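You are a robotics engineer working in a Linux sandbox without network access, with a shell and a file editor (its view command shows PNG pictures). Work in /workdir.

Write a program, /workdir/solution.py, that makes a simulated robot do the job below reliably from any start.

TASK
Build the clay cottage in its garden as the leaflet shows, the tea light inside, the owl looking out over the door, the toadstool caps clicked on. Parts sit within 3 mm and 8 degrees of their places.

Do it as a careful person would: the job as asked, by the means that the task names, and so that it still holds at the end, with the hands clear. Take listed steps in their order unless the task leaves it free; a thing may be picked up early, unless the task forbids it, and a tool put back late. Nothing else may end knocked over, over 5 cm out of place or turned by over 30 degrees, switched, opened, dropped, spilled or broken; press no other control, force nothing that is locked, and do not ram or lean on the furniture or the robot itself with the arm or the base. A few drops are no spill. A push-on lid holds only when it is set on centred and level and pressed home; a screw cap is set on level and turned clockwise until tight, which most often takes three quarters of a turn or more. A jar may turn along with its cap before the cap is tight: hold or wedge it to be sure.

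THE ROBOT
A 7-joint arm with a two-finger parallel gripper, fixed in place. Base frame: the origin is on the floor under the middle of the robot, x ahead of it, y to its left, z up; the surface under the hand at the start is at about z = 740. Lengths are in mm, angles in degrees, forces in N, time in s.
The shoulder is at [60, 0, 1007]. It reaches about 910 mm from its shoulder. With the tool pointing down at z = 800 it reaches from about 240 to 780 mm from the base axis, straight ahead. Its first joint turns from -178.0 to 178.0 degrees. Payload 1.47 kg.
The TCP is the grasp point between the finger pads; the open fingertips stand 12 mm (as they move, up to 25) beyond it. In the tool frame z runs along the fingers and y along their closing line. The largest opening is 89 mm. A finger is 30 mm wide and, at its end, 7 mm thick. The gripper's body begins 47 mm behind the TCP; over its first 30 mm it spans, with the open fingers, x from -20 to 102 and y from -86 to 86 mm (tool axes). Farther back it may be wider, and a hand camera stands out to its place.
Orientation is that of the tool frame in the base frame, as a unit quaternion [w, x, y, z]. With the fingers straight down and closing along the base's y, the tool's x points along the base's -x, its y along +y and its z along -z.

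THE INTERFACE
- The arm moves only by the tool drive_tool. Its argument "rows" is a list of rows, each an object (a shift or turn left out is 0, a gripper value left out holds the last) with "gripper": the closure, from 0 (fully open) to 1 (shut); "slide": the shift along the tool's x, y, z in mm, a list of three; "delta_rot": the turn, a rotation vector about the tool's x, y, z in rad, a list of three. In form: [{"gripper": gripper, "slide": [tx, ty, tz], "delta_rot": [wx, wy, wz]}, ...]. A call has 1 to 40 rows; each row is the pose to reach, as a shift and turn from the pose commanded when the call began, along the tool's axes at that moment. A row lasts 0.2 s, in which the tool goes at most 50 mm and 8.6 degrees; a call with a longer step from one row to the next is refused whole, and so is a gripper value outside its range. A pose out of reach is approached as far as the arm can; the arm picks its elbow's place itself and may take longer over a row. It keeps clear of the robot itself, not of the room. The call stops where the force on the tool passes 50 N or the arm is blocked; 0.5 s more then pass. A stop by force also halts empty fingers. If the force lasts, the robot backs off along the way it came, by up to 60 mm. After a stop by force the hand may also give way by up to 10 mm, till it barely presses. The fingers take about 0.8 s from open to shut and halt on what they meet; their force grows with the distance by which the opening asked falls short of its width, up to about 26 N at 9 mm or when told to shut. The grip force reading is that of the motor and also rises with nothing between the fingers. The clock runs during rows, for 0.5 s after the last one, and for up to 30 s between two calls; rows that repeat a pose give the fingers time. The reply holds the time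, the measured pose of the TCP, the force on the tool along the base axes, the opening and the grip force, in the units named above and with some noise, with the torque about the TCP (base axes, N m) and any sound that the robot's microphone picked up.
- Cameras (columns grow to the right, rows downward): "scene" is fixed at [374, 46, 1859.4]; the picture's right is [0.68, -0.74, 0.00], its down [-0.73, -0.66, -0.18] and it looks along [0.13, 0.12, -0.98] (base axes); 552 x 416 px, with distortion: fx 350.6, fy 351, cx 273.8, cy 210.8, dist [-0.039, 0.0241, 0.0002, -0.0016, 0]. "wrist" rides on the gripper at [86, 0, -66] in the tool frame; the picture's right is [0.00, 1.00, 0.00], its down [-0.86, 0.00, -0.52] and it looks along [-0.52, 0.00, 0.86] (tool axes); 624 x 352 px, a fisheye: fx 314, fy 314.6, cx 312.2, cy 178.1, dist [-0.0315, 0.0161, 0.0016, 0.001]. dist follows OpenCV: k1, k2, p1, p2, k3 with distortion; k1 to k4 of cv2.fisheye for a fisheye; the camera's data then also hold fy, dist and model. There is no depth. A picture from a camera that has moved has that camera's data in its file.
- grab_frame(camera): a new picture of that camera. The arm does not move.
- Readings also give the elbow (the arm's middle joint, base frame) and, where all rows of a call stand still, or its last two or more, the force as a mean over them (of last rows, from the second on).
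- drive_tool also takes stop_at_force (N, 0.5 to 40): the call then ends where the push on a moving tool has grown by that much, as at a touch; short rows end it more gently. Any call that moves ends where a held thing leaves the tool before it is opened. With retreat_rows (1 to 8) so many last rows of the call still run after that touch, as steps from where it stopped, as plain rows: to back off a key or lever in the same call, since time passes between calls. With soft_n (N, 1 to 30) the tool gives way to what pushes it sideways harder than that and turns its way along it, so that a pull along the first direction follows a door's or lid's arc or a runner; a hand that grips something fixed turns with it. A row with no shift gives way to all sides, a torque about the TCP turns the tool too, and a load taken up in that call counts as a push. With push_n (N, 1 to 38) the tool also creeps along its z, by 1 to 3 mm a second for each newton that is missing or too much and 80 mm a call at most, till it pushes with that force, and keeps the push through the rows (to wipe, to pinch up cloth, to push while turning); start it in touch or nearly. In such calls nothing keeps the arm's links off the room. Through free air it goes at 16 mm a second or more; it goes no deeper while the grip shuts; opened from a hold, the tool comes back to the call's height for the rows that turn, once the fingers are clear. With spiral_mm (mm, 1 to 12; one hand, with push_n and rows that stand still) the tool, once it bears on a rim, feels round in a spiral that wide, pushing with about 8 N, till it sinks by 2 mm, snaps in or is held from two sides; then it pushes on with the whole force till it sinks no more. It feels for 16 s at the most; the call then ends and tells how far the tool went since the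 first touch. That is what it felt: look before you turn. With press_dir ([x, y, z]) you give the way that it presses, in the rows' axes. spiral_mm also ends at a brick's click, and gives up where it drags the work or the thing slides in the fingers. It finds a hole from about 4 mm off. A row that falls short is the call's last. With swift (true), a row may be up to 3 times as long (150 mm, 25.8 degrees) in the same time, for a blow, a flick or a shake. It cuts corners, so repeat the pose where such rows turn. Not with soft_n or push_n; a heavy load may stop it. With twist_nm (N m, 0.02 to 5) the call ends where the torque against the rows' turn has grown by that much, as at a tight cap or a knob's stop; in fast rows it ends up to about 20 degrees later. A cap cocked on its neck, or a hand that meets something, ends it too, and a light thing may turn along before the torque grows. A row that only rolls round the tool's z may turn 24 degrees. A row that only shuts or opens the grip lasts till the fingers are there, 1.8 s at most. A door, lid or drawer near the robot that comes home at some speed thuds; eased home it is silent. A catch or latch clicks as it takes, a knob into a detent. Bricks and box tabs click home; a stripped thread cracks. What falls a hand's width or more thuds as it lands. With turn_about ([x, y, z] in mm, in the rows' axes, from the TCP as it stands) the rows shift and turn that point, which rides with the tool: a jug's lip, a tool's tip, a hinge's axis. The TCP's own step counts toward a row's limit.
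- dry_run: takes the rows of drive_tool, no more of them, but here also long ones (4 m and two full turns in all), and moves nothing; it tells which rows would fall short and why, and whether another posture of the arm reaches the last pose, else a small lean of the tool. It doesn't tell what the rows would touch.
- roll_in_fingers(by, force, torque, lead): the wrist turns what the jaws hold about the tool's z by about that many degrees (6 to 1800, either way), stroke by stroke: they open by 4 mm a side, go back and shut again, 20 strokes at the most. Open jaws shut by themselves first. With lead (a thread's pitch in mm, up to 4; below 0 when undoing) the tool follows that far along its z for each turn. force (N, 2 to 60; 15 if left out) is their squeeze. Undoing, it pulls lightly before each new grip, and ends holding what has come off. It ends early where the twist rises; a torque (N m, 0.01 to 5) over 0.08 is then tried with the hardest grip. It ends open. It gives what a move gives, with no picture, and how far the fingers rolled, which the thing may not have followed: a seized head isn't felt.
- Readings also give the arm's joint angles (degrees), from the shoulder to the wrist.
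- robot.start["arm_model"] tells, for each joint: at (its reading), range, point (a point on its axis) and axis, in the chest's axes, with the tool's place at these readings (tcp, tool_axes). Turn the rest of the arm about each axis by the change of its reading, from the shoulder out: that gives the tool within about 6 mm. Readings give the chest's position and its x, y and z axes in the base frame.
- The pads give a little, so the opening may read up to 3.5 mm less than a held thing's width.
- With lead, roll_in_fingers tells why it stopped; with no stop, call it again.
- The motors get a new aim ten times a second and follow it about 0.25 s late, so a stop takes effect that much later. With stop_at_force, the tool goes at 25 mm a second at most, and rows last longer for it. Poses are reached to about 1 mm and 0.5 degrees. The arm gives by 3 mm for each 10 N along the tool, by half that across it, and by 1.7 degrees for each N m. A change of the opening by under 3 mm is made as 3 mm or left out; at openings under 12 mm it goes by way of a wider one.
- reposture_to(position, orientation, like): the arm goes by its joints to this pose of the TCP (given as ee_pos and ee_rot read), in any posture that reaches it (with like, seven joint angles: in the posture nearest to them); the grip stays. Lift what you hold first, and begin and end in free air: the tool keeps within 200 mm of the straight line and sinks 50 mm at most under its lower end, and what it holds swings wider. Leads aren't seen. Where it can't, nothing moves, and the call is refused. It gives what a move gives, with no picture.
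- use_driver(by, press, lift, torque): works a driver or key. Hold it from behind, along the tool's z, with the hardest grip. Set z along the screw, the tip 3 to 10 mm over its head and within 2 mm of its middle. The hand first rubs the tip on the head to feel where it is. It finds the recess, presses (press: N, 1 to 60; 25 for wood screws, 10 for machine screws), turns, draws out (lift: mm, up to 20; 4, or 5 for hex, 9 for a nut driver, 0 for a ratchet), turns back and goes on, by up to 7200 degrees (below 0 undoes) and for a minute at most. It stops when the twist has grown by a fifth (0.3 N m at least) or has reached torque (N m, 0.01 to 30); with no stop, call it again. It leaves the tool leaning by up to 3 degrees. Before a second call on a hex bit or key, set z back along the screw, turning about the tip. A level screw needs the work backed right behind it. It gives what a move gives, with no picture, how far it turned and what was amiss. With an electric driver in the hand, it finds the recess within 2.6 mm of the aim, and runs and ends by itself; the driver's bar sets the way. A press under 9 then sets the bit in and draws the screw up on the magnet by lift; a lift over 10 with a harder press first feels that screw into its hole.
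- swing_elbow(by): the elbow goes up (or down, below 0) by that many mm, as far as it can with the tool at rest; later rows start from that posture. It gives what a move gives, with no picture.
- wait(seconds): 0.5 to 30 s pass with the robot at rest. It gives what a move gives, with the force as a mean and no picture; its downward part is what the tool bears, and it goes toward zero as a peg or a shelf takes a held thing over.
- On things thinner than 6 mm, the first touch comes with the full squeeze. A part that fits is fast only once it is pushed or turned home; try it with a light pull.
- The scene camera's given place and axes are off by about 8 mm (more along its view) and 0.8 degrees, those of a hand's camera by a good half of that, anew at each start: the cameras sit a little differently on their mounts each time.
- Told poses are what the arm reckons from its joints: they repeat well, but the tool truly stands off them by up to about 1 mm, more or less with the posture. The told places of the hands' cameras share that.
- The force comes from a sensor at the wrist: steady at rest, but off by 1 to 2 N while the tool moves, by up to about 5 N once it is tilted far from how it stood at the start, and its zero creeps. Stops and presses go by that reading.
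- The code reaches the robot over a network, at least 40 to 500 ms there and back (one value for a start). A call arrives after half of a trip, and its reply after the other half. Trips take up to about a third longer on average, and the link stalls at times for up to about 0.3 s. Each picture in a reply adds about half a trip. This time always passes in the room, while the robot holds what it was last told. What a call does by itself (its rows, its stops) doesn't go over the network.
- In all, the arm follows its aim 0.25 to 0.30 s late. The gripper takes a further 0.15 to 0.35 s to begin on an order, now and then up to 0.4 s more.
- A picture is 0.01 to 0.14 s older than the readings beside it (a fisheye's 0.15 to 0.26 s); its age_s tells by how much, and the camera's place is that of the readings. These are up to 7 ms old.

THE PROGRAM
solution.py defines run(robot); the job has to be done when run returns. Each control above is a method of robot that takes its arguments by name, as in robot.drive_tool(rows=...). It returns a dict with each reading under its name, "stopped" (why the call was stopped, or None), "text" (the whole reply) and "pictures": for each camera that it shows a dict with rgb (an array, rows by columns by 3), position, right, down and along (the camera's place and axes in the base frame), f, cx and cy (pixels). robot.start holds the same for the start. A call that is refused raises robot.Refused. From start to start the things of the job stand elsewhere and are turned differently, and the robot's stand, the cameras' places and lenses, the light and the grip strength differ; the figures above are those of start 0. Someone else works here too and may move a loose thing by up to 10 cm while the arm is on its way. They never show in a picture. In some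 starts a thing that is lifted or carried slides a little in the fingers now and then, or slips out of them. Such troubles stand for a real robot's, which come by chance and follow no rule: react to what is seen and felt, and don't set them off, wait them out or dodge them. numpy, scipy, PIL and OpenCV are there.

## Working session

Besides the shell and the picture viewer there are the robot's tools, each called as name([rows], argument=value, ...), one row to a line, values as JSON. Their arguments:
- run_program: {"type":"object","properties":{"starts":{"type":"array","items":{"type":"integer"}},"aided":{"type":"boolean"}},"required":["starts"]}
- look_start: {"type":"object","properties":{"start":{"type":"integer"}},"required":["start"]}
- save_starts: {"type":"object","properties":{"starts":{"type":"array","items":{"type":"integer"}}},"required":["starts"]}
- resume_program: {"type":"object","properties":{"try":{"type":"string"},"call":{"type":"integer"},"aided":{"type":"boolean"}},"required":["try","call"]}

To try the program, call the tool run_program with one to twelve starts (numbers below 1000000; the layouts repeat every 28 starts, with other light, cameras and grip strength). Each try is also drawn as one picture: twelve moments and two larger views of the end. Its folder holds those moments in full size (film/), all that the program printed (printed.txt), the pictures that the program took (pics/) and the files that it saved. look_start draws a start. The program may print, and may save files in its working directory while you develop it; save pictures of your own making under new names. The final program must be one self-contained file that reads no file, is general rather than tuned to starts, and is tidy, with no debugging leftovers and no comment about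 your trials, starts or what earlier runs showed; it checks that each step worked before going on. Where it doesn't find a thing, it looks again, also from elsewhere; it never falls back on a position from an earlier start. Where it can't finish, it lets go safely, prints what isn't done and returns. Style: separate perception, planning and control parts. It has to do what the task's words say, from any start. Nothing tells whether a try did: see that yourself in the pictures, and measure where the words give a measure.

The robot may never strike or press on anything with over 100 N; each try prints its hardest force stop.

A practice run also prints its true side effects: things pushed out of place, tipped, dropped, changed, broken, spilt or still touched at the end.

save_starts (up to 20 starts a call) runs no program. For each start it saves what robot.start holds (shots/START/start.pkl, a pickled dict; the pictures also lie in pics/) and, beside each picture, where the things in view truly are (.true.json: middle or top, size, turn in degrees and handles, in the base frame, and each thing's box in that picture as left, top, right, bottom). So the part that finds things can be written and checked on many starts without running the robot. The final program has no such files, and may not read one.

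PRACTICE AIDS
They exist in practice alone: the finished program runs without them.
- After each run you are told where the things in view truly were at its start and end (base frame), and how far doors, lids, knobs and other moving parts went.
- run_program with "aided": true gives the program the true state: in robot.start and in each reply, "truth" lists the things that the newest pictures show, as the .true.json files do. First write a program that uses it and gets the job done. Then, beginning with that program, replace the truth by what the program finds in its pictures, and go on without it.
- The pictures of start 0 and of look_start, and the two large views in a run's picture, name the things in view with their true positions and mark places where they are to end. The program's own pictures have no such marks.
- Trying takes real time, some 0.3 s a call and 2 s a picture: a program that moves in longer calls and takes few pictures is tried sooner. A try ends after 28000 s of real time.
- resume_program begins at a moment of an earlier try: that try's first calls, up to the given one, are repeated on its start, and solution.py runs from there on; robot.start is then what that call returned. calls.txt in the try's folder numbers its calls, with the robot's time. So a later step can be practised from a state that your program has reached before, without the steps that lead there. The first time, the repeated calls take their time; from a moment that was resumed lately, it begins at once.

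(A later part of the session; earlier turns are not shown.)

```bash
cd /workdir && ls && ls src dev && cat src/a_geometry.py
```

```text
dev
pics
runs
shots
solution.py
src
start0
v
dev:
base.py
base2.py
cal5.pkl
cam_tmp.py
col.py
ex1.py
ex2.py
ex3.py
lib.py
m_fing.py
m_plate.py
m_rack.py
m_small.py
m_small2.py
mod.py
mont.py

src:
a_geometry.py
b_kit.py
c_vision.py
"""Builds the clay cottage night light in its garden, in the order of the leaflet."""
import itertools
from dataclasses import dataclass

import cv2
import numpy as np
from scipy import ndimage
from scipy.spatial import ConvexHull
from scipy.spatial.transform import Rotation

# ======================================================================================
# Geometry. Poses are 4 x 4 matrices; lengths are in mm and angles in degrees.
# ======================================================================================

TABLE_Z = 740.0


def shift(x=0.0, y=0.0, z=0.0):
    pose = np.eye(4)
    pose[:3, 3] = x, y, z
    return pose


def turn(x=0.0, y=0.0, z=0.0):
    """The pose of a rotation vector."""
    pose = np.eye(4)
    pose[:3, :3] = Rotation.from_rotvec([x, y, z], degrees=True).as_matrix()
    return pose


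def step(delta):
    """The pose of a shift (first three numbers) and a rotation vector (last three)."""
    return shift(*delta[:3]) @ turn(*delta[3:])


def difference(a, b):
    """The six numbers for which a @ step(...) is b."""
    relative = inverse(a) @ b
    return np.r_[relative[:3, 3], Rotation.from_matrix(relative[:3, :3]).as_rotvec(degrees=True)]


def inverse(pose):
    result = np.eye(4)
    result[:3, :3] = pose[:3, :3].T
    result[:3, 3] = -pose[:3, :3].T @ pose[:3, 3]
    return result


def apply(pose, points):
    return np.asarray(points, float) @ pose[:3, :3].T + pose[:3, 3]


def on_table(x, y, yaw=0.0):
    return shift(x, y, TABLE_Z) @ turn(z=yaw)


def yaw_of(pose):
    return np.degrees(np.arctan2(pose[1, 0] - pose[0, 1], pose[0, 0] + pose[1, 1]))


def tilt_of(pose):
    return np.degrees(np.arccos(np.clip(pose[2, 2], -1, 1)))


def wrap(angle):
    return (angle + 180) % 360 - 180


def unit(vectors):
    return vectors / (np.linalg.norm(vectors, axis=-1, keepdims=True) + 1e-12)


def box(x, y, z):
    """The corners of a box; each argument is a pair of limits, or a width about zero."""
    return np.array(list(itertools.product(*[v if np.ndim(v) else (-v / 2, v / 2) for v in (x, y, z)])), float)


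def lathe(profile, at=(0, 0), sides=24):
    """The points of a solid turned about z, from pairs of diameter and height."""
    angles = np.arange(sides) * 2 * np.pi / sides
    return np.array([(at[0] + d / 2 * np.cos(a), at[1] + d / 2 * np.sin(a), z) for d, z in profile for a in angles])


def slab(outline, y):
    """The points of an outline in x and z, drawn out between two values of y."""
    return np.array([(x, side, z) for x, z in outline for side in y], float)


def oval(middle, size):
    """The points of an ellipsoid."""
    ball = lathe([(np.cos(a), np.sin(a) / 2) for a in np.radians([-80, -55, -28, 0, 28, 55, 80])], sides=14)
    return ball * size + middle


class Shape:
    """A union of coloured convex solids, each given by its corner points."""

    CREASE = np.cos(np.radians(32))

    def __init__(self, *solids, spacing=2.0):
        planes, colours, samples = [], [], []
        for points, colour in solids:
            hull = ConvexHull(points)
            _, first = np.unique(hull.equations.round(4), axis=0, return_index=True)
            planes.append(hull.equations[first])
            colours += [colour] * len(first)
            samples += self._edge_samples(hull, spacing)
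        self.first_plane = np.cumsum([0] + [len(p) for p in planes[:-1]])
        self.solid_of = np.repeat(np.arange(len(planes)), [len(p) for p in planes])
        self.planes = np.vstack(planes)
        self.colours = np.array(colours, float)
        self.points, self.tangents, self.left, self.right = np.array(samples).transpose(1, 0, 2)
        self.corners = np.vstack([points for points, _ in solids])
        self.low, self.high = self.corners.min(0), self.corners.max(0)
        self.middle = (self.low + self.high) / 2
        self.radius = np.linalg.norm(self.corners - self.middle, axis=1).max()

    @staticmethod
    def _edge_samples(hull, spacing):
        samples = []
        normals = hull.equations[:, :3]
        for facet, corners in enumerate(hull.simplices):
            for k, other in enumerate(hull.neighbors[facet]):
                if other > facet and normals[facet] @ normals[other] < 0.9999:
                    a, b = hull.points[np.delete(corners, k)]
                    count = max(1, round(np.linalg.norm(b - a) / spacing))
                    samples += [(a + (b - a) * (i + 0.5) / count, unit(b - a), normals[facet], normals[other])
                                for i in range(count)]
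        return samples

    def edges_from(self, eye):
        """Points and tangents of the creases and outlines that face an eye."""
        sight = eye - self.points
        left, right = (sight * self.left).sum(1) > 0, (sight * self.right).sum(1) > 0
        keep = (left != right) | (left & ((self.left * self.right).sum(1) < self.CREASE))
        return self.points[keep], self.tangents[keep]

    def cast(self, eye, rays):
        """For each ray from an eye, the distance to the first face that it meets and that face."""
        slope = rays @ self.planes[:, :3].T
        slope[slope == 0] = 1e-12
        reach = -(self.planes[:, :3] @ eye + self.planes[:, 3]) / slope
        entering = np.where(slope < 0, reach, -np.inf)
        enter = np.maximum.reduceat(entering, self.first_plane, axis=1)
        leave = np.minimum.reduceat(np.where(slope > 0, reach, np.inf), self.first_plane, axis=1)
        enter[(enter > leave) | (enter < 0)] = np.inf
        solid = enter.argmin(1)
        return enter.min(1), np.where(self.solid_of == solid[:, None], entering, -np.inf).argmax(1)

    def distance(self, points):
        """How far each point is outside the shape, at least; below zero inside."""
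        outside = points @ self.planes[:, :3].T + self.planes[:, 3]
        return np.maximum.reduceat(outside, self.first_plane, axis=1).min(1)
```

```bash
cd /workdir && cat src/b_kit.py && cat src/c_vision.py
```

```text
# ======================================================================================
# The kit. Each shape stands on z = 0; the fronts of the plate, the gables and the owl face -y.
# ======================================================================================

TABLE_COLOUR = (128, 116, 106)
GRASS, GROOVE, FIR, HOLE = (118, 165, 92), (55, 85, 45), (55, 120, 82), (20, 25, 15)
CREAM, WHITE, STONE, PAPER = (232, 224, 198), (235, 235, 230), (145, 145, 143), (225, 222, 215)
DOWEL, OAK, BEAM, AMBER = (200, 175, 130), (170, 135, 90), (85, 58, 38), (225, 175, 60)
TILE, RED, CLAY, FEATHER, BLUE = (190, 75, 65), (200, 50, 48), (200, 120, 72), (170, 100, 60), (45, 85, 170)

PLATE_TOP, SLOT_FLOOR = 14.0, 6.0
HOUSE, TRUNK = (-42.0, 24.0), (72.0, 42.0)
STEMS, FENCE_SLOTS = ((52.0, -22.0), (96.0, -14.0)), ((-58.0, -74.0), (28.0, -74.0))
GABLE_OFFSET, WALL_OFFSET, RIDGE_PEG_OFFSET, RIDGE_TOP = 42.0, 40.0, 36.0, 76.0
RACK_PITCH = 52.0


def peg(at, bottom, top):
    return lathe([(6, bottom), (6, top - 1.5), (3.5, top)], at, 12), DOWEL


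def arch(width, height, y):
    top = [(width / 2 * np.cos(a), height - width / 2 * (1 - np.sin(a))) for a in np.linspace(0, np.pi, 9)]
    return slab(top + [(-width / 2, 0), (width / 2, 0)], y)


def window(diameter, height, y):
    angles = np.arange(16) * np.pi / 8
    return slab(np.c_[np.cos(angles), np.sin(angles)] * diameter / 2 + (0, height), y), BEAM


def plate_shape():
    """Grooves and hollows are drawn on as dark patches, and a lighter one stands for each stepping stone."""
    corners = [(sx * (95 + 30 * np.cos(a)), sy * (62 + 30 * np.sin(a)), z) for sx in (-1, 1) for sy in (-1, 1)
               for a in np.linspace(0, np.pi / 2, 6) for z in (0, PLATE_TOP)]
    skin = (PLATE_TOP - 1, PLATE_TOP + 0.05)
    x, y = HOUSE
    hollows = [box(101.2, 10.2, skin) + (x, y + side * GABLE_OFFSET, 0) for side in (-1, 1)]
    hollows += [box(10.2, 2 * GABLE_OFFSET, skin) + (x + side * WALL_OFFSET, y, 0) for side in (-1, 1)]
    hollows += [box(29.2, 14.2, skin) + (x, y - GABLE_OFFSET, 0), lathe([(39.4, z) for z in skin], HOUSE)]
    hollows += [box(63.4, 15.4, skin) + (*slot, 0) for slot in FENCE_SLOTS]
    stone = lathe([(1, PLATE_TOP - 1), (1, PLATE_TOP + 0.3)]) * (18, 12, 1)
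    solids = [(np.array(corners), GRASS)] + [(hollow, GROOVE) for hollow in hollows]
    solids += [(apply(shift(x, y) @ turn(z=angle), stone), (185, 180, 170))
               for x, y, angle in ((-40, -34, 0), (-26, -48, -20), (-15, -62, 0))]
    solids += [(lathe([(19.6, PLATE_TOP), (16, 30)], TRUNK), (100, 65, 50)), peg(TRUNK, 30, 80)]
    for stem in STEMS:
        solids += [(lathe([(16, PLATE_TOP), (13.2, 32)], stem), (215, 210, 195)), peg(stem, 32, 39)]
    return Shape(*solids)


def rack_shape():
    cuts = [-18, -7.25, 7.25] + [k * RACK_PITCH + side * 5.2 for k in range(1, 5) for side in (-1, 1)] + [226]
    return Shape((box(70, (-18, 226), (0, SLOT_FLOOR)), OAK),
                 *[(box(70, span, (0, 14)), OAK) for span in zip(cuts[::2], cuts[1::2])])


def gable_shape(*openings):
    solids = [(slab([(-50, 0), (50, 0), (50, 72), (0, 112), (-50, 72)], (-4.5, 4.5)), CREAM)]
    for side in (-1, 1):
        solids += [(box((side * a, side * b), (0, 9.3), (11.5, 67.8)), CREAM) for a, b in ((31, 35), (45.2, 49.6))]
    return Shape(*solids, *openings)


def roof_shape():
    def layer(side, low, high, y):
        return slab([(side * 62, low), (side * 62, high), (0, low + 49.6), (0, high + 49.6)], y)

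    solids = [(box(15.6, 109, (57, RIDGE_TOP)), TILE)]
    for side in (-1, 1):
        solids += [(layer(side, 8, 14.4, (-54.5, 54.5)), TILE),
                   (box(7.2, 7.2, (RIDGE_TOP, 85.3)) + (0, side * RIDGE_PEG_OFFSET, 0), DOWEL)]
        solids += [(layer(side, 0, 8, (end * 47.6, end * 54.5)), BEAM) for end in (-1, 1)]
    return Shape(*solids)


def owl_shape():
    solids = [(lathe([(21.4, 0), (21.4, 18), (19.6, 26), (19, 30), (18, 34.7)]), FEATHER),
              (oval((0, -9.8, 17), (13.4, 3, 11.5)), (215, 205, 185))]
    for side in (-1, 1):
        solids += [(lathe([(5.8, 33.7), (4.7, 38), (1.5, 41)], (side * 7.3, 0), 10), FEATHER),
                   (oval((side * 4.5, -8.4, 30.3), (8.2, 3, 8.2)), WHITE),
                   (oval((side * 10.7, 1, 17), (3, 12.2, 16.3)), (110, 65, 40))]
    return Shape(*solids, spacing=1.5)


def fence_shape():
    picket = slab([(-4.6, 10), (4.6, 10), (4.6, 35.6), (0, 41.7), (-4.6, 35.6)], (-2.9, 2.9))
    return Shape((box(62, 14, (0, 10.3)), WHITE), (box(48, 4.5, (16, 23)), WHITE),
                 *[(picket + (12 * k, 0, 0), WHITE) for k in range(-2, 3)])


def turned_shape(profile, colour, *extras):
    return Shape((lathe(profile, sides=32), colour), *extras, spacing=1.5)


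def bore(top):
    return lathe([(6.8, top - 1), (6.8, top + 0.05)], sides=16), HOLE


SHAPES = {
    "plate": plate_shape(),
    "rack": rack_shape(),
    "leaflet": Shape((apply(turn(x=-30), box(420, (0, 2), (0, 297))), PAPER), spacing=6),
    "door": Shape((arch(28, 54, (-6.5, 6.5)), BLUE), spacing=1.5),
    "side wall": Shape((box(73.6, 9, (0, 72)), CREAM), window(28.4, 44, (-4.6, 4.6))),
    "doorway gable": gable_shape(window(22.3, 80, (-4.6, 0)), (arch(30.6, 55.4, (-4.6, 4.6)), (100, 88, 72))),
    "window gable": gable_shape(window(28.4, 44, (-4.6, 0))),
    "roof": roof_shape(),
    "owl": owl_shape(),
    "fence": fence_shape(),
    "chimney": Shape((box(22.2, 22.2, (0, 26)), STONE), (box(26, 26, (26, 29.6)), STONE), peg((0, 0), 29.6, 39),
                     spacing=1.5),
    "tea light": turned_shape([(37, 0), (37, 18.8)], WHITE,
                              (lathe([(4.5, 18.8), (8.7, 25), (6, 30.5), (1, 36)], sides=12), AMBER)),
    "chimney pot": turned_shape([(15.8, 0), (15.8, 16)], CLAY, bore(16)),
    "large tier": turned_shape([(52.5, 0), (54, 9), (18, 20)], FIR, bore(20)),
    "medium tier": turned_shape([(43, 0), (44, 9), (18, 20)], FIR, bore(20)),
    "small tier": turned_shape([(31.5, 0), (32, 10), (2, 33.8)], FIR),
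    "cap": turned_shape([(29.6, 0), (29.6, 8), (27.6, 11), (23, 13.8), (16, 16), (2, 17.5)], RED),
}

# ======================================================================================
# Perception: cameras, and fitting the shapes to the edges in their pictures.
# ======================================================================================

# Brightness and two colour differences; the latter weigh more, since shade leaves them alone.
COLOUR_AXES = np.array([[0.5, 0.5, 0.5], [1.2, -1.2, 0.0], [0.6, 0.6, -1.2]], np.float32)
PROFILE_STEP = 0.5


@dataclass(eq=False)
class Body:
    """A shape at a pose in the base frame."""
    name: str
    shape: Shape
    pose: np.ndarray

    @property
    def middle(self):
        return apply(self.pose, self.shape.middle)

    def at(self, pose):
        return Body(self.name, self.shape, pose)

    def distance(self, points):
        return self.shape.distance(apply(inverse(self.pose), points))


class View:
    """A picture with its camera, and the bodies of the hand that stand in its way."""

    def __init__(self, picture, correction=np.eye(4), hand=()):
        self.rgb = picture["rgb"].astype(np.float32)
        self.size = np.array(self.rgb.shape[1::-1])
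        self.told = shift(*picture["position"])
        axes = np.array([picture["right"], picture["down"], picture["along"]], float).T
        self.told[:3, :3] = Rotation.from_matrix(axes).as_matrix()
        self.pose = self.told @ correction
        self.focal = np.array([picture["f"], picture.get("fy", picture["f"])])
        self.centre = np.array([picture["cx"], picture["cy"]])
        self.dist = np.array(picture.get("dist", np.zeros(5)), float)
        self.fisheye = picture.get("model") == "fisheye"
        self.hand = list(hand)
        self.features = cv2.GaussianBlur(self.rgb @ COLOUR_AXES.T, (0, 0), 0.6)

    @property
    def eye(self):
        return self.pose[:3, 3]

    def project(self, points):
        """The pixels of points in the base frame."""
        p = apply(inverse(self.pose), points)
        if self.fisheye:
            radius = np.hypot(p[..., 0], p[..., 1]) + 1e-9
            angle = np.arctan2(radius, p[..., 2])
            flat = p[..., :2] * (angle * np.polyval(np.r_[self.dist[::-1], 1], angle ** 2) / radius)[..., None]
        else:
            k1, k2, p1, p2, k3 = self.dist
            x, y = (np.clip(p[..., i] / np.maximum(p[..., 2], 1), -2, 2) for i in (0, 1))
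            r2 = x * x + y * y
            scale = 1 + r2 * (k1 + r2 * (k2 + r2 * k3))
            flat = np.stack([x * scale + 2 * p1 * x * y + p2 * (r2 + 2 * x * x),
                             y * scale + 2 * p2 * x * y + p1 * (r2 + 2 * y * y)], -1)
        return flat * self.focal + self.centre

    def rays(self, pixels):
        """The directions, in the base frame, in which pixels look."""
        flat = ((np.asarray(pixels, float) - self.centre) / self.focal).reshape(-1, 1, 2)
        undistort = cv2.fisheye.undistortPoints if self.fisheye else cv2.undistortPoints
        flat = undistort(flat, np.eye(3), self.dist).reshape(-1, 2)
        return unit(np.c_[flat, np.ones(len(flat))]) @ self.pose[:3, :3].T

    def shows(self, pixels, margin=2):
        inside = ((pixels >= margin) & (pixels <= self.size - 1 - margin)).all(-1)
        if self.fisheye:
            inside &= np.linalg.norm((pixels - self.centre) / self.focal, axis=-1) < 1.03
        return inside

    def cast(self, rays, bodies):
        """For each ray: the distance, colour and index of the first body that it meets (-1: the table)."""
        depth, owner = np.full(len(rays), np.inf), np.full(len(rays), -1)
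        colour = np.tile(np.array(TABLE_COLOUR, float), (len(rays), 1))
        for index, body in enumerate(list(bodies) + self.hand):
            towards = body.middle - self.eye
            near = np.flatnonzero(towards @ towards - np.maximum(rays @ towards, 0) ** 2 < body.shape.radius ** 2)
            if len(near):
                reach, face = body.shape.cast(apply(inverse(body.pose), self.eye), rays[near] @ body.pose[:3, :3])
                first = reach < depth[near]
                near, face = near[first], face[first]
                upward = body.shape.planes[face, :3] @ body.pose[2, :3]
                depth[near], owner[near] = reach[first], index
                colour[near] = body.shape.colours[face] * (0.58 + 0.42 * upward)[:, None]
        return depth, colour, owner


def sample(image, pixels):
    """Interpolates an image at a table of pixels."""
    pixels = pixels.astype(np.float32)
    return cv2.remap(image, pixels[..., 0], pixels[..., 1], cv2.INTER_LINEAR, borderMode=cv2.BORDER_REPLICATE)


class Edges:
    """The edges that a body should show in a view, and how well the picture bears them out nearby."""

    def __init__(self, view, body, others, reach, most=450):
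        self.view = view
        points, tangents = body.shape.edges_from(apply(inverse(body.pose), view.eye))
        world = apply(body.pose, points)
        pixels = view.project(world)
        along = view.project(world + 0.1 * tangents @ body.pose[:3, :3].T) - pixels
        pixel_size = np.linalg.norm(world - view.eye, axis=1) / view.focal[0]
        keep = np.flatnonzero(view.shows(pixels, 3) & (np.linalg.norm(along, axis=1) * pixel_size > 0.025))
        keep = keep[::max(1, len(keep) // (2 * most))]
        normals = unit(along[keep])[:, ::-1] * (1, -1)
        contrast = np.zeros((0, 3))
        if len(keep):
            contrast = self._expected_contrast(world[keep], pixels[keep], normals, body, others)
        clear = np.linalg.norm(contrast, axis=1) > 14
        keep = keep[clear]
        self.points, self.pixels, self.normals = points[keep], pixels[keep], normals[clear]
        self.offsets = np.arange(-reach, reach + PROFILE_STEP / 2, PROFILE_STEP)
        self.response = self._response(unit(contrast[clear])) if len(keep) else np.zeros((0, len(self.offsets)))
        level = max(np.median(view.features[::8, ::8, 0]), 40.0)
        self.strength = self.response / (self.response + 0.035 * level)

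    def __len__(self):
        return len(self.points)

    def _expected_contrast(self, world, pixels, normals, body, others):
        """The step in colour across each edge; zero where it is hidden or borders on the hand."""
        view, bodies = self.view, [body] + list(others)
        distance = np.linalg.norm(world - view.eye, axis=1)
        before, after = (view.cast(view.rays(pixels + side * 0.6 * normals), bodies) for side in (-1, 1))
        own = [(owner == 0) & (np.abs(depth - distance) < 7) for depth, _, owner in (before, after)]
        free = [(depth > distance - 7) & (owner < len(bodies)) for depth, _, owner in (before, after)]
        return (after[1] - before[1]) @ COLOUR_AXES.T * ((own[0] | own[1]) & free[0] & free[1])[:, None]

    def _response(self, contrast):
        """The slope of the picture across each edge, in the expected sense."""
        offsets = np.r_[self.offsets[0] - PROFILE_STEP, self.offsets, self.offsets[-1] + PROFILE_STEP]
        across = self.pixels[:, None] + offsets[:, None] * self.normals[:, None]
        along = (self.normals[:, ::-1] * (1, -1))[:, None]
        colours = sum(sample(self.view.features, across + k * along) for k in (-1.2, 0, 1.2)) / 3
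        profile = (colours * contrast[:, None]).sum(2)
        return np.maximum(profile[:, 2:] - profile[:, :-2], 0) / (2 * PROFILE_STEP)

    def offset_at(self, pose):
        """How far across its edge each point lies when the body is at a pose."""
        return ((self.view.project(apply(pose, self.points)) - self.pixels) * self.normals).sum(1)

    def slopes(self, pose):
        """The change of those offsets with each of the six numbers of a step of the body."""
        here = self.offset_at(pose)
        return np.stack([(self.offset_at(pose @ step(0.05 * e)) - here) / 0.05 for e in np.eye(6)], 1)

    def match(self, offsets, tolerance):
        """The distance from each offset to the best edge of the picture near it, and that edge's strength."""
        r = self.response
        peak = (r[:, 1:-1] >= r[:, :-2]) & (r[:, 1:-1] > r[:, 2:])
        closeness = np.exp(-0.5 * ((self.offsets[1:-1] - offsets[:, None]) / tolerance) ** 2)
        best = (peak * np.sqrt(r[:, 1:-1]) * closeness).argmax(1)
        rows = np.arange(len(r))
        a, b, c = (r[rows, best + k] for k in range(3))
        found = self.offsets[best + 1] + PROFILE_STEP * np.clip((a - c) / (2 * (a - 2 * b + c) - 1e-9), -1, 1)
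        return found - offsets, self.strength[rows, best + 1] * peak[rows, best]

    def weighted_match(self, pose, tolerance):
        error, strength = self.match(self.offset_at(pose), tolerance)
        return error, strength ** 2 / (1 + (error / (0.6 * tolerance)) ** 2) ** 2


@dataclass
class Fit:
    """A pose, the share of the expected edges that the pictures bear out, and how many there are."""
    pose: np.ndarray
    score: float
    count: int


def search_pose(edge_sets, pose, spans):
    """The best pose on a grid that reaches as far as spans along the six numbers of a step."""
    slopes = [edges.slopes(pose) for edges in edge_sets]
    speed = np.sqrt((np.vstack(slopes) ** 2).mean(0)) + 1e-6
    counts = np.minimum(np.ceil(np.array(spans) * speed / 0.8), 12).astype(int)
    grid = np.array(list(itertools.product(*[np.linspace(-s, s, 2 * n + 1) for s, n in zip(spans, counts)])))
    total = np.zeros(len(grid))
    for edges, slope in zip(edge_sets, slopes):
        rows = np.arange(0, len(edges), max(1, sum(map(len, edge_sets)) // 350))
        table = ndimage.gaussian_filter1d(edges.strength[rows] ** 2, 1.0, axis=1)
        table[:, [0, -1]] = 0
        index = np.rint((grid @ slope[rows].T - edges.offsets[0]) / PROFILE_STEP).astype(int)
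        total += table[np.arange(len(rows)), np.clip(index, 0, table.shape[1] - 1)].sum(1)
    return pose @ step(grid[total.argmax()])


def refine_pose(edge_sets, pose, prior, sigmas, tolerances):
    """Least squares on the matched edges, held to a prior pose by sigmas for the six numbers of a step."""
    stiffness = np.diag(1 / np.maximum(sigmas, 1e-3) ** 2)
    for tolerance in tolerances:
        normal, gradient = stiffness.copy(), stiffness @ difference(pose, prior)
        for edges in edge_sets:
            error, weight = edges.weighted_match(pose, tolerance)
            slope = edges.slopes(pose)
            normal += slope.T @ (slope * weight[:, None])
            gradient += slope.T @ (weight * error)
        pose = pose @ step(np.linalg.solve(normal, gradient))
    return pose


def fit_body(views, body, others, sigmas, spans=None):
    """Fits a body to views, starting at its pose; with spans, a search of that reach comes first."""
    def edges_at(at, reach):
        return [edges for edges in (Edges(view, body.at(at), others, reach) for view in views) if len(edges)]

    pose, edge_sets = body.pose, []
    if spans is not None:
        nearest = min(np.linalg.norm(body.middle - view.eye) for view in views)
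        travel = np.linalg.norm(spans[:3]) + np.radians(max(spans[3:])) * body.shape.radius
        edge_sets = edges_at(pose, min(np.ceil(travel * views[0].focal[0] / nearest) + 2, 45))
        if edge_sets:
            pose = search_pose(edge_sets, pose, spans)
    for tolerances in ((2.5, 2.0, 1.5), (1.5, 1.2, 1.0), (1.0, 1.0)):
        edge_sets = edges_at(pose, 5)
        if not edge_sets:
            return Fit(body.pose, 0.0, 0)
        pose = refine_pose(edge_sets, pose, body.pose, sigmas, tolerances)
    error, strength = np.hstack([edges.match(edges.offset_at(pose), 1.0) for edges in edge_sets])
    return Fit(pose, float(np.mean((np.abs(error) < 0.8) & (strength > 0.4))), len(error))


def calibrate_camera(views, body, correction):
    """Finds together how the hand's camera sits on its mount and where a body is, from many sides of it."""
    pose = body.pose
    sigmas = np.array([6, 6, 6, 0.6, 0.6, 0.6, 30, 30, 0.15, 0.02, 0.02, 10])
    for tolerance in (3.0, 2.0, 1.5, 1.0, 1.0):
        normal = np.diag(1 / sigmas ** 2)
        gradient = normal @ np.r_[difference(correction, np.eye(4)), difference(pose, body.pose)]
        for view in views:
            view.pose = view.told @ correction
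            edges = Edges(view, body.at(pose), [], 8)
            if len(edges) > 30:
                error, weight = edges.weighted_match(pose, tolerance)
                weight *= 30 / len(edges)
                moved = [view.pose @ step(-0.05 * e) @ inverse(view.pose) @ pose for e in np.eye(6)]
                slope = np.c_[np.stack([edges.offset_at(m) / 0.05 for m in moved], 1), edges.slopes(pose)]
                normal += slope.T @ (slope * weight[:, None])
                gradient += slope.T @ (weight * error)
        delta = np.linalg.solve(normal, gradient)
        correction, pose = correction @ step(delta[:6]), pose @ step(delta[6:])
    for view in views:
        view.pose = view.told @ correction
    return correction, pose
```

```bash
cd /workdir && cat dev/lib.py dev/mod.py dev/base.py dev/base2.py dev/ex3.py dev/m_plate.py
```

```text
import pickle,sys,time,json,glob
sys.path.insert(0,'/workdir/dev')
from mont import montage
for _f in sorted(glob.glob('/workdir/src/*.py')): exec(compile(open(_f).read(),_f,'exec'))
np.set_printoptions(precision=2,suppress=True,linewidth=170)
NAMES={'garden plate':'plate','electric tea light':'tea light','cottage door':'door','doorway gable':'doorway gable','cottage side wall':'side wall','window gable':'window gable','cottage roof':'roof','chimney':'chimney','chimney pot':'chimney pot','little owl':'owl','large fir tier':'large tier','medium fir tier':'medium tier','small fir tier':'small tier','picket fence':'fence'}
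def true_body(t):
    n=NAMES[t['name']]; P=shift(t['centre'][0],t['centre'][1],t['foot_top_z'][0])@turn(z=t['yaw'])
    if 'gable' in n: P=P@shift(y=-2.4)
    return Body(n,SHAPES[n],P)
def overlay(v,bodies,others=(),scale=3,pad=12,gamma=0.8):
    E=[Edges(v,b,[o for o in list(bodies)+list(others) if o is not b],5,most=3000) for b in bodies]
    px=np.vstack([e.pixels for e in E])
    if not len(px): return np.zeros((10,10,3),np.uint8)
    lo=np.maximum(px.min(0)-pad,0).astype(int); hi=np.minimum(px.max(0)+pad,v.size).astype(int)
    im=(255*(v.rgb[lo[1]:hi[1],lo[0]:hi[0],::-1]/255)**gamma).astype(np.uint8)
    im=cv2.resize(im,None,fx=scale,fy=scale,interpolation=cv2.INTER_CUBIC)
    for e,b in zip(E,bodies):
        if not len(e): continue
        er,st=e.match(e.offset_at(b.pose),1.0)
        for p,a,s in zip(e.pixels,er,st):
            c=(0,255,255) if abs(a)<0.8 and s>0.4 else (255,0,255)
            cv2.circle(im,tuple((((p-lo+0.5)*scale-0.5)*16).astype(int)),14,c,-1,cv2.LINE_AA,4)
    return im
import pickle,sys,time
sys.path.insert(0,'/workdir/dev')
from mont import montage
exec(open('/workdir/src/a_geometry.py').read())
TABLE_COLOUR=(128,116,106)
exec(open('/workdir/src/c_vision.py').read())
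np.set_printoptions(precision=2,suppress=True,linewidth=170)
MOUNT=np.eye(4); MOUNT[:3,:3]=Rotation.from_matrix(np.array([[0,1,0],[-0.8551,0,-0.5185],[-0.5185,0,0.8551]]).T).as_matrix(); MOUNT[:3,3]=86.5,0,-66.2
FING=Shape((box(36,(41,70),(-60,16)),(30,30,30)),(box(36,(-70,-41),(-60,16)),(30,30,30)))
def mkview(p,corr=np.eye(4)):
    v=View(p,corr); v.hand=[Body('f',FING,v.told@inverse(MOUNT))]; return v
def overlay(v,bodies,others=(),scale=3,pad=12,gamma=0.8):
    E=[Edges(v,b,[o for o in list(bodies)+list(others) if o is not b],5,most=3000) for b in bodies]
    px=np.vstack([e.pixels for e in E])
    if not len(px): return np.zeros((10,10,3),np.uint8)
    lo=np.maximum(px.min(0)-pad,0).astype(int); hi=np.minimum(px.max(0)+pad,v.size).astype(int)
    im=(255*(v.rgb[lo[1]:hi[1],lo[0]:hi[0],::-1]/255)**gamma).astype(np.uint8)
    im=cv2.resize(im,None,fx=scale,fy=scale,interpolation=cv2.INTER_CUBIC)
    for e,b in zip(E,bodies):
        if not len(e): continue
        er,st=e.match(e.offset_at(b.pose),1.0)
        for p,a,s in zip(e.pixels,er,st):
            c=(0,255,255) if abs(a)<0.8 and s>0.4 else (255,0,255)
            cv2.circle(im,tuple((((p-lo+0.5)*scale-0.5)*16).astype(int)),14,c,-1,cv2.LINE_AA,4)
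    return im
def bary(solids,spacing=2.0):
    out=[];off=0
    for pts,_ in solids:
        h=ConvexHull(pts); n=h.equations[:,:3]
        for f,c in enumerate(h.simplices):
            for k,o in enumerate(h.neighbors[f]):
                if o>f and n[f]@n[o]<0.9999:
                    ia,ib=np.delete(c,k); cnt=max(1,round(np.linalg.norm(pts[ia]-pts[ib])/spacing))
                    out+=[(ia+off,ib+off,(i+.5)/cnt) for i in range(cnt)]
        off+=len(pts)
    return np.array(out)
def fit_shape(build,par,free,groups,sig=(20,20,.01,.01,.01,10),tols=(3,2,2,1.5,1,1,1),cam=None,camsig=(6,6,6,.6,.6,.6)):
    """groups: list of dict(views, pose, others); cam: index per group into list of corrections to optimise"""
    from scipy.spatial import cKDTree
    par=dict(par); nf=len(free); G=len(groups); nc=len(cam) if cam else 0
    for g in groups: g.setdefault('prior',g['pose'].copy())
    for tol in tols:
        sol=build(**par); sh=Shape(*sol); B=bary(sol); tree=cKDTree(sh.points)
        ia,ib,t=B[:,0].astype(int),B[:,1].astype(int),B[:,2:]
        dP=[]
        for k in free:
            q=dict(par); q[k]+=0.05; c=np.vstack([p for p,_ in build(**q)])-sh.corners; dP.append(c[ia]*(1-t)+c[ib]*t)
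        n=nf+6*G+6*nc
        s=np.r_[np.ones(nf)*3,np.tile(sig,G),np.tile(camsig,nc)]; N=np.diag(1/s**2); b=np.zeros(n); res=[]
        for gi,g in enumerate(groups):
            b[nf+6*gi:nf+6*gi+6]+=difference(g['pose'],g['prior'])/np.array(sig)**2
            for v in g['views']:
                if cam: v.pose=v.told@cam[g['cam']]
                e=Edges(v,Body('',sh,g['pose']),g.get('others',[]),8,most=2000)
                if not len(e): continue
                er,w=e.weighted_match(g['pose'],tol); J=np.zeros((len(e),n)); idx=tree.query(e.points)[1]
                for k in range(nf): J[:,k]=((v.project(apply(g['pose'],e.points+dP[k][idx]))-e.pixels)*e.normals).sum(1)/0.05
                J[:,nf+6*gi:nf+6*gi+6]=e.slopes(g['pose'])
                if cam:
                    c0=nf+6*G+6*g['cam']
                    J[:,c0:c0+6]=np.stack([e.offset_at(v.pose@step(-0.05*x)@inverse(v.pose)@g['pose'])/0.05 for x in np.eye(6)],1)
                N+=J.T@(J*w[:,None]); b+=J.T@(w*er); res.append((np.sqrt((w*er**2).sum()/w.sum()),np.mean(abs(er)<.8)))
        d=np.linalg.solve(N,b)
        for k,name in enumerate(free): par[name]+=d[k]
        for gi,g in enumerate(groups): g['pose']=g['pose']@step(d[nf+6*gi:nf+6*gi+6])
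        for ci in range(nc): cam[ci]=cam[ci]@step(d[nf+6*G+6*ci:][:6])
    sd=np.sqrt(np.diag(np.linalg.inv(N)))*0.5
    print({k:round(float(par[k]),2) for k in par}); print(' weak:',[k for i,k in enumerate(free) if sd[i]>0.25],'rms,share',np.mean(res,0))
    for g in groups: print(' pose',g['pose'][:3,3],'%.2f'%yaw_of(g['pose']))
    return par,Shape(*build(**par))
L5=pickle.load(open('/workdir/runs/005_start20/log.pkl','rb'))
import numpy as np, cv2, pickle, time
from scipy.spatial.transform import Rotation as Rot

def qR(q): return Rot.from_quat([q[1],q[2],q[3],q[0]]).as_matrix()
def Rq(R):
    x,y,z,w=Rot.from_matrix(R).as_quat(); return [w,x,y,z]
def Rz(a): return Rot.from_euler('z',a,degrees=True).as_matrix()
def Ry(a): return Rot.from_euler('y',a,degrees=True).as_matrix()
def Rx(a): return Rot.from_euler('x',a,degrees=True).as_matrix()
DOWN=np.diag([-1.,1,-1])
def toolR(yaw,lean=0.):
    # yaw: direction the camera looks; lean>0: fingers point outward along yaw
    return Rz(yaw)@Ry(-lean)@DOWN
CAMP=np.array([86.,0,-66])
CAMA=np.array([-0.5185,0,0.8551])
def rays(p,uv):
    uv=np.asarray(uv,float).reshape(-1,1,2)
    K=np.array([[p['f'],0,p['cx']],[0,p['fy'],p['cy']],[0,0,1]])
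    if p['model']=='fisheye': n=cv2.fisheye.undistortPoints(uv,K,np.array(p['dist'],float))
    else: n=cv2.undistortPoints(uv,K,np.array(p['dist'],float))
    n=n.reshape(-1,2)
    return n[:,:1]*np.array(p['right'])+n[:,1:]*np.array(p['down'])+np.array(p['along'])
def onz(p,uv,z):
    d=rays(p,uv); o=np.array(p['position'])
    return o+d*((z-o[2])/d[:,2:])
class Arm:
    def __init__(s,robot):
        s.r=robot; s.last=robot.start; s.p=np.array(s.last['ee_pos']); s.R=qR(s.last['ee_rot']); s.log=[]
    def upd(s,o):
        s.last=o; s.p=np.array(o['ee_pos']); s.R=qR(o['ee_rot']); return o
    def move(s,p,R=None,g=None,step=40,**kw):
        R=s.R if R is None else R
        d=s.R.T@(np.array(p,float)-s.p); w=Rot.from_matrix(s.R.T@R).as_rotvec()
        n=int(max(1,np.ceil(np.linalg.norm(d)/step),np.ceil(np.degrees(np.linalg.norm(w))/8)))
        rows=[dict(slide=list(d*k/n),delta_rot=list(w*k/n)) for k in range(1,n+1)]
        if g is not None:
            for r in rows: r['gripper']=g
        o=s.upd(s.r.drive_tool(rows=rows,**kw))
        e=np.linalg.norm(s.p-p)
        if o['stopped'] or e>2: print('move',np.round(p),'err %.1f'%e,o['stopped'])
        return o
    def look(s,target,yaw,lean,dist,name=''):
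        R=toolR(yaw,lean); c=np.array(target,float)-dist*(R@CAMA)
        s.move(c-R@CAMP,R)
        return s.snap(name)
    def snap(s,name=''):
        o=s.r.grab_frame(camera='wrist')
        pic=dict(o['pictures']['wrist']); pic['name']=name; pic['ee_pos']=o.get('ee_pos',s.last['ee_pos']); pic['ee_rot']=o.get('ee_rot',s.last['ee_rot']); pic['truth']=o.get('truth'); pic['joints']=o.get('joint angles')
        s.log.append(pic); return pic
    def save(s): pickle.dump(s.log,open('log.pkl','wb'))

JP=np.array([[60,0,0],[60,0,0],[60,0,293],[112.5,0,293],[35,0,635.5],[35,0,635.5],[-41,0,732.5]],float)+[0,0,1007]
JA=np.array([[0,0,1],[0,1,0]]*3+[[0,0,1]],float)
TCP0=np.array([-41,0,882.3+1007]); R0=np.diag([-1.,-1,1])
LIM=np.array([[-175,175],[-116,118],[-175,175],[-3,181],[-175,175],[-95,178],[-175,175]],float)
def fk(q):
    R=np.eye(3); t=np.zeros(3); P=[];A=[]
    for j in range(7):
        P.append(R@JP[j]+t); A.append(R@JA[j])
        c,s=np.cos(np.radians(q[j])),np.sin(np.radians(q[j]))
        r=np.array([[c,-s,0],[s,c,0],[0,0,1]]) if j%2==0 else np.array([[c,0,s],[0,1,0],[-s,0,c]])
        t=t+R@(JP[j]-r@JP[j]); R=R@r
    return R@TCP0+t,R@R0,np.array(P),np.array(A)
def wrap(a): return (a+180)%360-180
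def ik(p,R):
    w=p-246.8*R[:,2]; az=np.degrees(np.arctan2(w[1],w[0]-60)); yaw=np.degrees(np.arctan2(-R[0,1],R[1,1]))
    q=np.array([az,20,0,80,0,80,wrap(az-yaw-180)]); free=[0,1,3,4,5,6]
    for _ in range(40):
        t,Q,P,A=fk(q); e=np.r_[p-t,200*Rot.from_matrix(R@Q.T).as_rotvec()]
        if np.abs(e).max()<0.05:
            q[6]=wrap(q[6]); ok=np.linalg.norm(P[4]-P[0])<638 and np.all(q>LIM[:,0]+4) and np.all(q<LIM[:,1]-4)
            return q if ok else None
        J=np.vstack([np.cross(A,t-P).T,200*A.T])[:,free]
        d=np.degrees(np.linalg.solve(J.T@J+25*np.eye(6),J.T@e)); q[free]+=d*min(1,25/np.abs(d).max())
    return None
class Arm2(Arm):
    def rows(s,poses,g=None,still=2,**kw):
        poses=list(poses)+[poses[-1]]*still
        for i in range(0,len(poses),40):
            rows=[dict(slide=list(s.R.T@(p-s.p)),delta_rot=list(Rot.from_matrix(s.R.T@R).as_rotvec())) for p,R in poses[i:i+40]]
            if g is not None:
                for r in rows: r['gripper']=g
            o=s.upd(s.r.drive_tool(rows=rows,**kw))
        return o
    def go(s,p,R,zs=None):
        p=np.array(p,float); q1=ik(p,R)
        if q1 is None: print('no ik',np.round(p)); return False
        if zs is not None and s.p[2]<zs: s.move([s.p[0],s.p[1],zs])
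        top=np.array([p[0],p[1],max(p[2],zs or 0)]); q2=ik(top,R)
        if q2 is None: print('no ik top',np.round(p)); return False
        try: s.upd(s.r.reposture_to(position=list(top),orientation=Rq(R),like=list(q2)))
        except s.r.Refused as e: print('refused',e); return False
        s.move(p,R); s.rows([(p,R)],still=2)
        return True
    def look(s,target,yaw,lean,dist,name='',zs=None,off=0):
        R=toolR(yaw,lean); c=np.array(target,float)-dist*(R@Ry(-off)@CAMA)
        if s.go(c-R@CAMP,R,zs): 
            pic=s.snap(name); pic['joints']=s.last['joint angles']; return pic

def run(robot):
    a=Arm2(robot)
    import json
    print(json.dumps(robot.start['truth'])[:0])
    a.log.append(dict(robot.start['pictures']['scene'],name='scene',truth=robot.start.get('truth')))
    azs=[90,60,30,0,-30,-60]
    for az in azs:
        R=toolR(az+180,-31); c=np.array([60,0,1230])+Rz(az)@[560,0,0]
        a.go(c-R@CAMP,R); a.snap('sweep')
    if abs(robot.start['ee_pos'][0]-424.8)<1:
        a.look([470,15,750],180,-25,235,'plate')
        for g in (0.1,0.2,0.3,0.4,0.5,0.6,0.7,0.8,0.9,1.0,0.85,0.5,0):
            o=a.upd(robot.drive_tool(rows=[dict(gripper=g)]*1)); t=o['time_s']; w=o['opening']
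            o=a.upd(robot.wait(seconds=0.5))
            print(g,t,w,o['opening'],o['grasp_force']); p=a.snap('grip'); p['opening']=o['opening']
        print(robot.dry_run(rows=[dict(slide=[100,0,0]),dict(slide=[500,0,0])]))
    a.save()
exec(open('/workdir/dev/mod.py').read())
GRASS=(118,165,92); GROOVE=(55,85,45); WOOD=(200,175,130)
def plate(T,W,D,R,hx,hy,gy,gl,gw,sx,sw,rd,dl,dw,f1,f2,fy,fl,fw,s1x,s1y,s2x,s2y,s3x,s3y,sa,sb,sr,tx,ty,td,td2,th,dd,dh,ax,ay,bx,by,sd,sd2,sh,pd,ph):
    out=[(cx*(W/2-R)+R*np.cos(a),cy*(D/2-R)+R*np.sin(a),z) for (cx,cy),a0 in zip(((1,1),(-1,1),(-1,-1),(1,-1)),(0,90,180,270)) for a in np.radians(a0+np.linspace(0,90,6)) for z in (0,T)]
    Z=(T-1,T+.05)
    S=[(np.array(out),GRASS)]
    for s in (-1,1):
        S+=[(box(gl,gw,Z)+(hx,hy+s*gy,0),GROOVE),(box(sw,2*gy,Z)+(hx+s*sx,hy,0),GROOVE)]
    S+=[(box(dl,dw,Z)+(hx,hy-gy,0),GROOVE),(lathe([(rd,Z[0]),(rd,Z[1])],(hx,hy)),GROOVE)]
    S+=[(box(fl,fw,Z)+(f,fy,0),GROOVE) for f in (f1,f2)]
    for x,y,r in ((s1x,s1y,0),(s2x,s2y,sr),(s3x,s3y,0)):
        S.append((apply(shift(x,y)@turn(z=r),lathe([(1,T-1),(1,T+.3)])*(sa,sb,1)),(185,180,170)))
    S+=[(lathe([(td,T),(td2,th)],(tx,ty)),(100,65,50)),(lathe([(dd,th),(dd,dh-2),(dd-2.5,dh)],(tx,ty),12),WOOD)]
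    for x,y in ((ax,ay),(bx,by)):
        S+=[(lathe([(sd,T),(sd2,sh)],(x,y)),(215,210,195)),(lathe([(pd,sh),(pd,ph-2),(pd-2.5,ph)],(x,y),12),WOOD)]
    return S
par=dict(T=14,W=250,D=184,R=30,hx=-42,hy=22,gy=42,gl=101.2,gw=9.4,sx=40,sw=10.2,rd=39,dl=29.2,dw=14.2,f1=-57,f2=29,fy=-75,fl=63.2,fw=15.2,s1x=-40,s1y=-36,s2x=-26,s2y=-50,s3x=-14,s3y=-64,sa=18,sb=12.5,sr=-20,tx=72,ty=42,td=20,td2=16,th=30,dd=6,dh=80,ax=52,ay=-22,bx=96,by=-14,sd=15,sd2=13,sh=32,pd=6,ph=40)
if __name__=='__main__':
    sh=Shape(*plate(**par)); print(len(sh.planes),len(sh.points))
    V=[mkview(p) for p in L5[:11]]; P=on_table(470,15,-178)
    fits=[]
    for v in V:
        t=time.time(); f=fit_body([v],Body('p',sh,P),[],(20,20,10,1,1,5),(12,12,8,0,0,0)); fits.append(f); print(difference(P,f.pose),f.score,f.count,time.time()-t)
    # initial correction: mean displacement in the camera frame
    d=np.mean([v.told[:3,:3].T@(P[:3,3]-f.pose[:3,3]) for v,f in zip(V,fits)],0); print(d)
    cam=[shift(*d)]
    g=[dict(views=V,pose=P,cam=0)]
    fit_shape(plate,par,[],g,cam=cam,tols=(4,3,2))
    par,sh=fit_shape(plate,par,[k for k in par],g,cam=cam)
    print(difference(np.eye(4),cam[0]))
    pickle.dump((cam[0],par,g[0]['pose']),open('dev/cal5.pkl','wb'))
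    montage([overlay(V[i],[Body('p',sh,g[0]['pose'])],scale=2) for i in (0,3,5,8)],2,'v/m.png')
```

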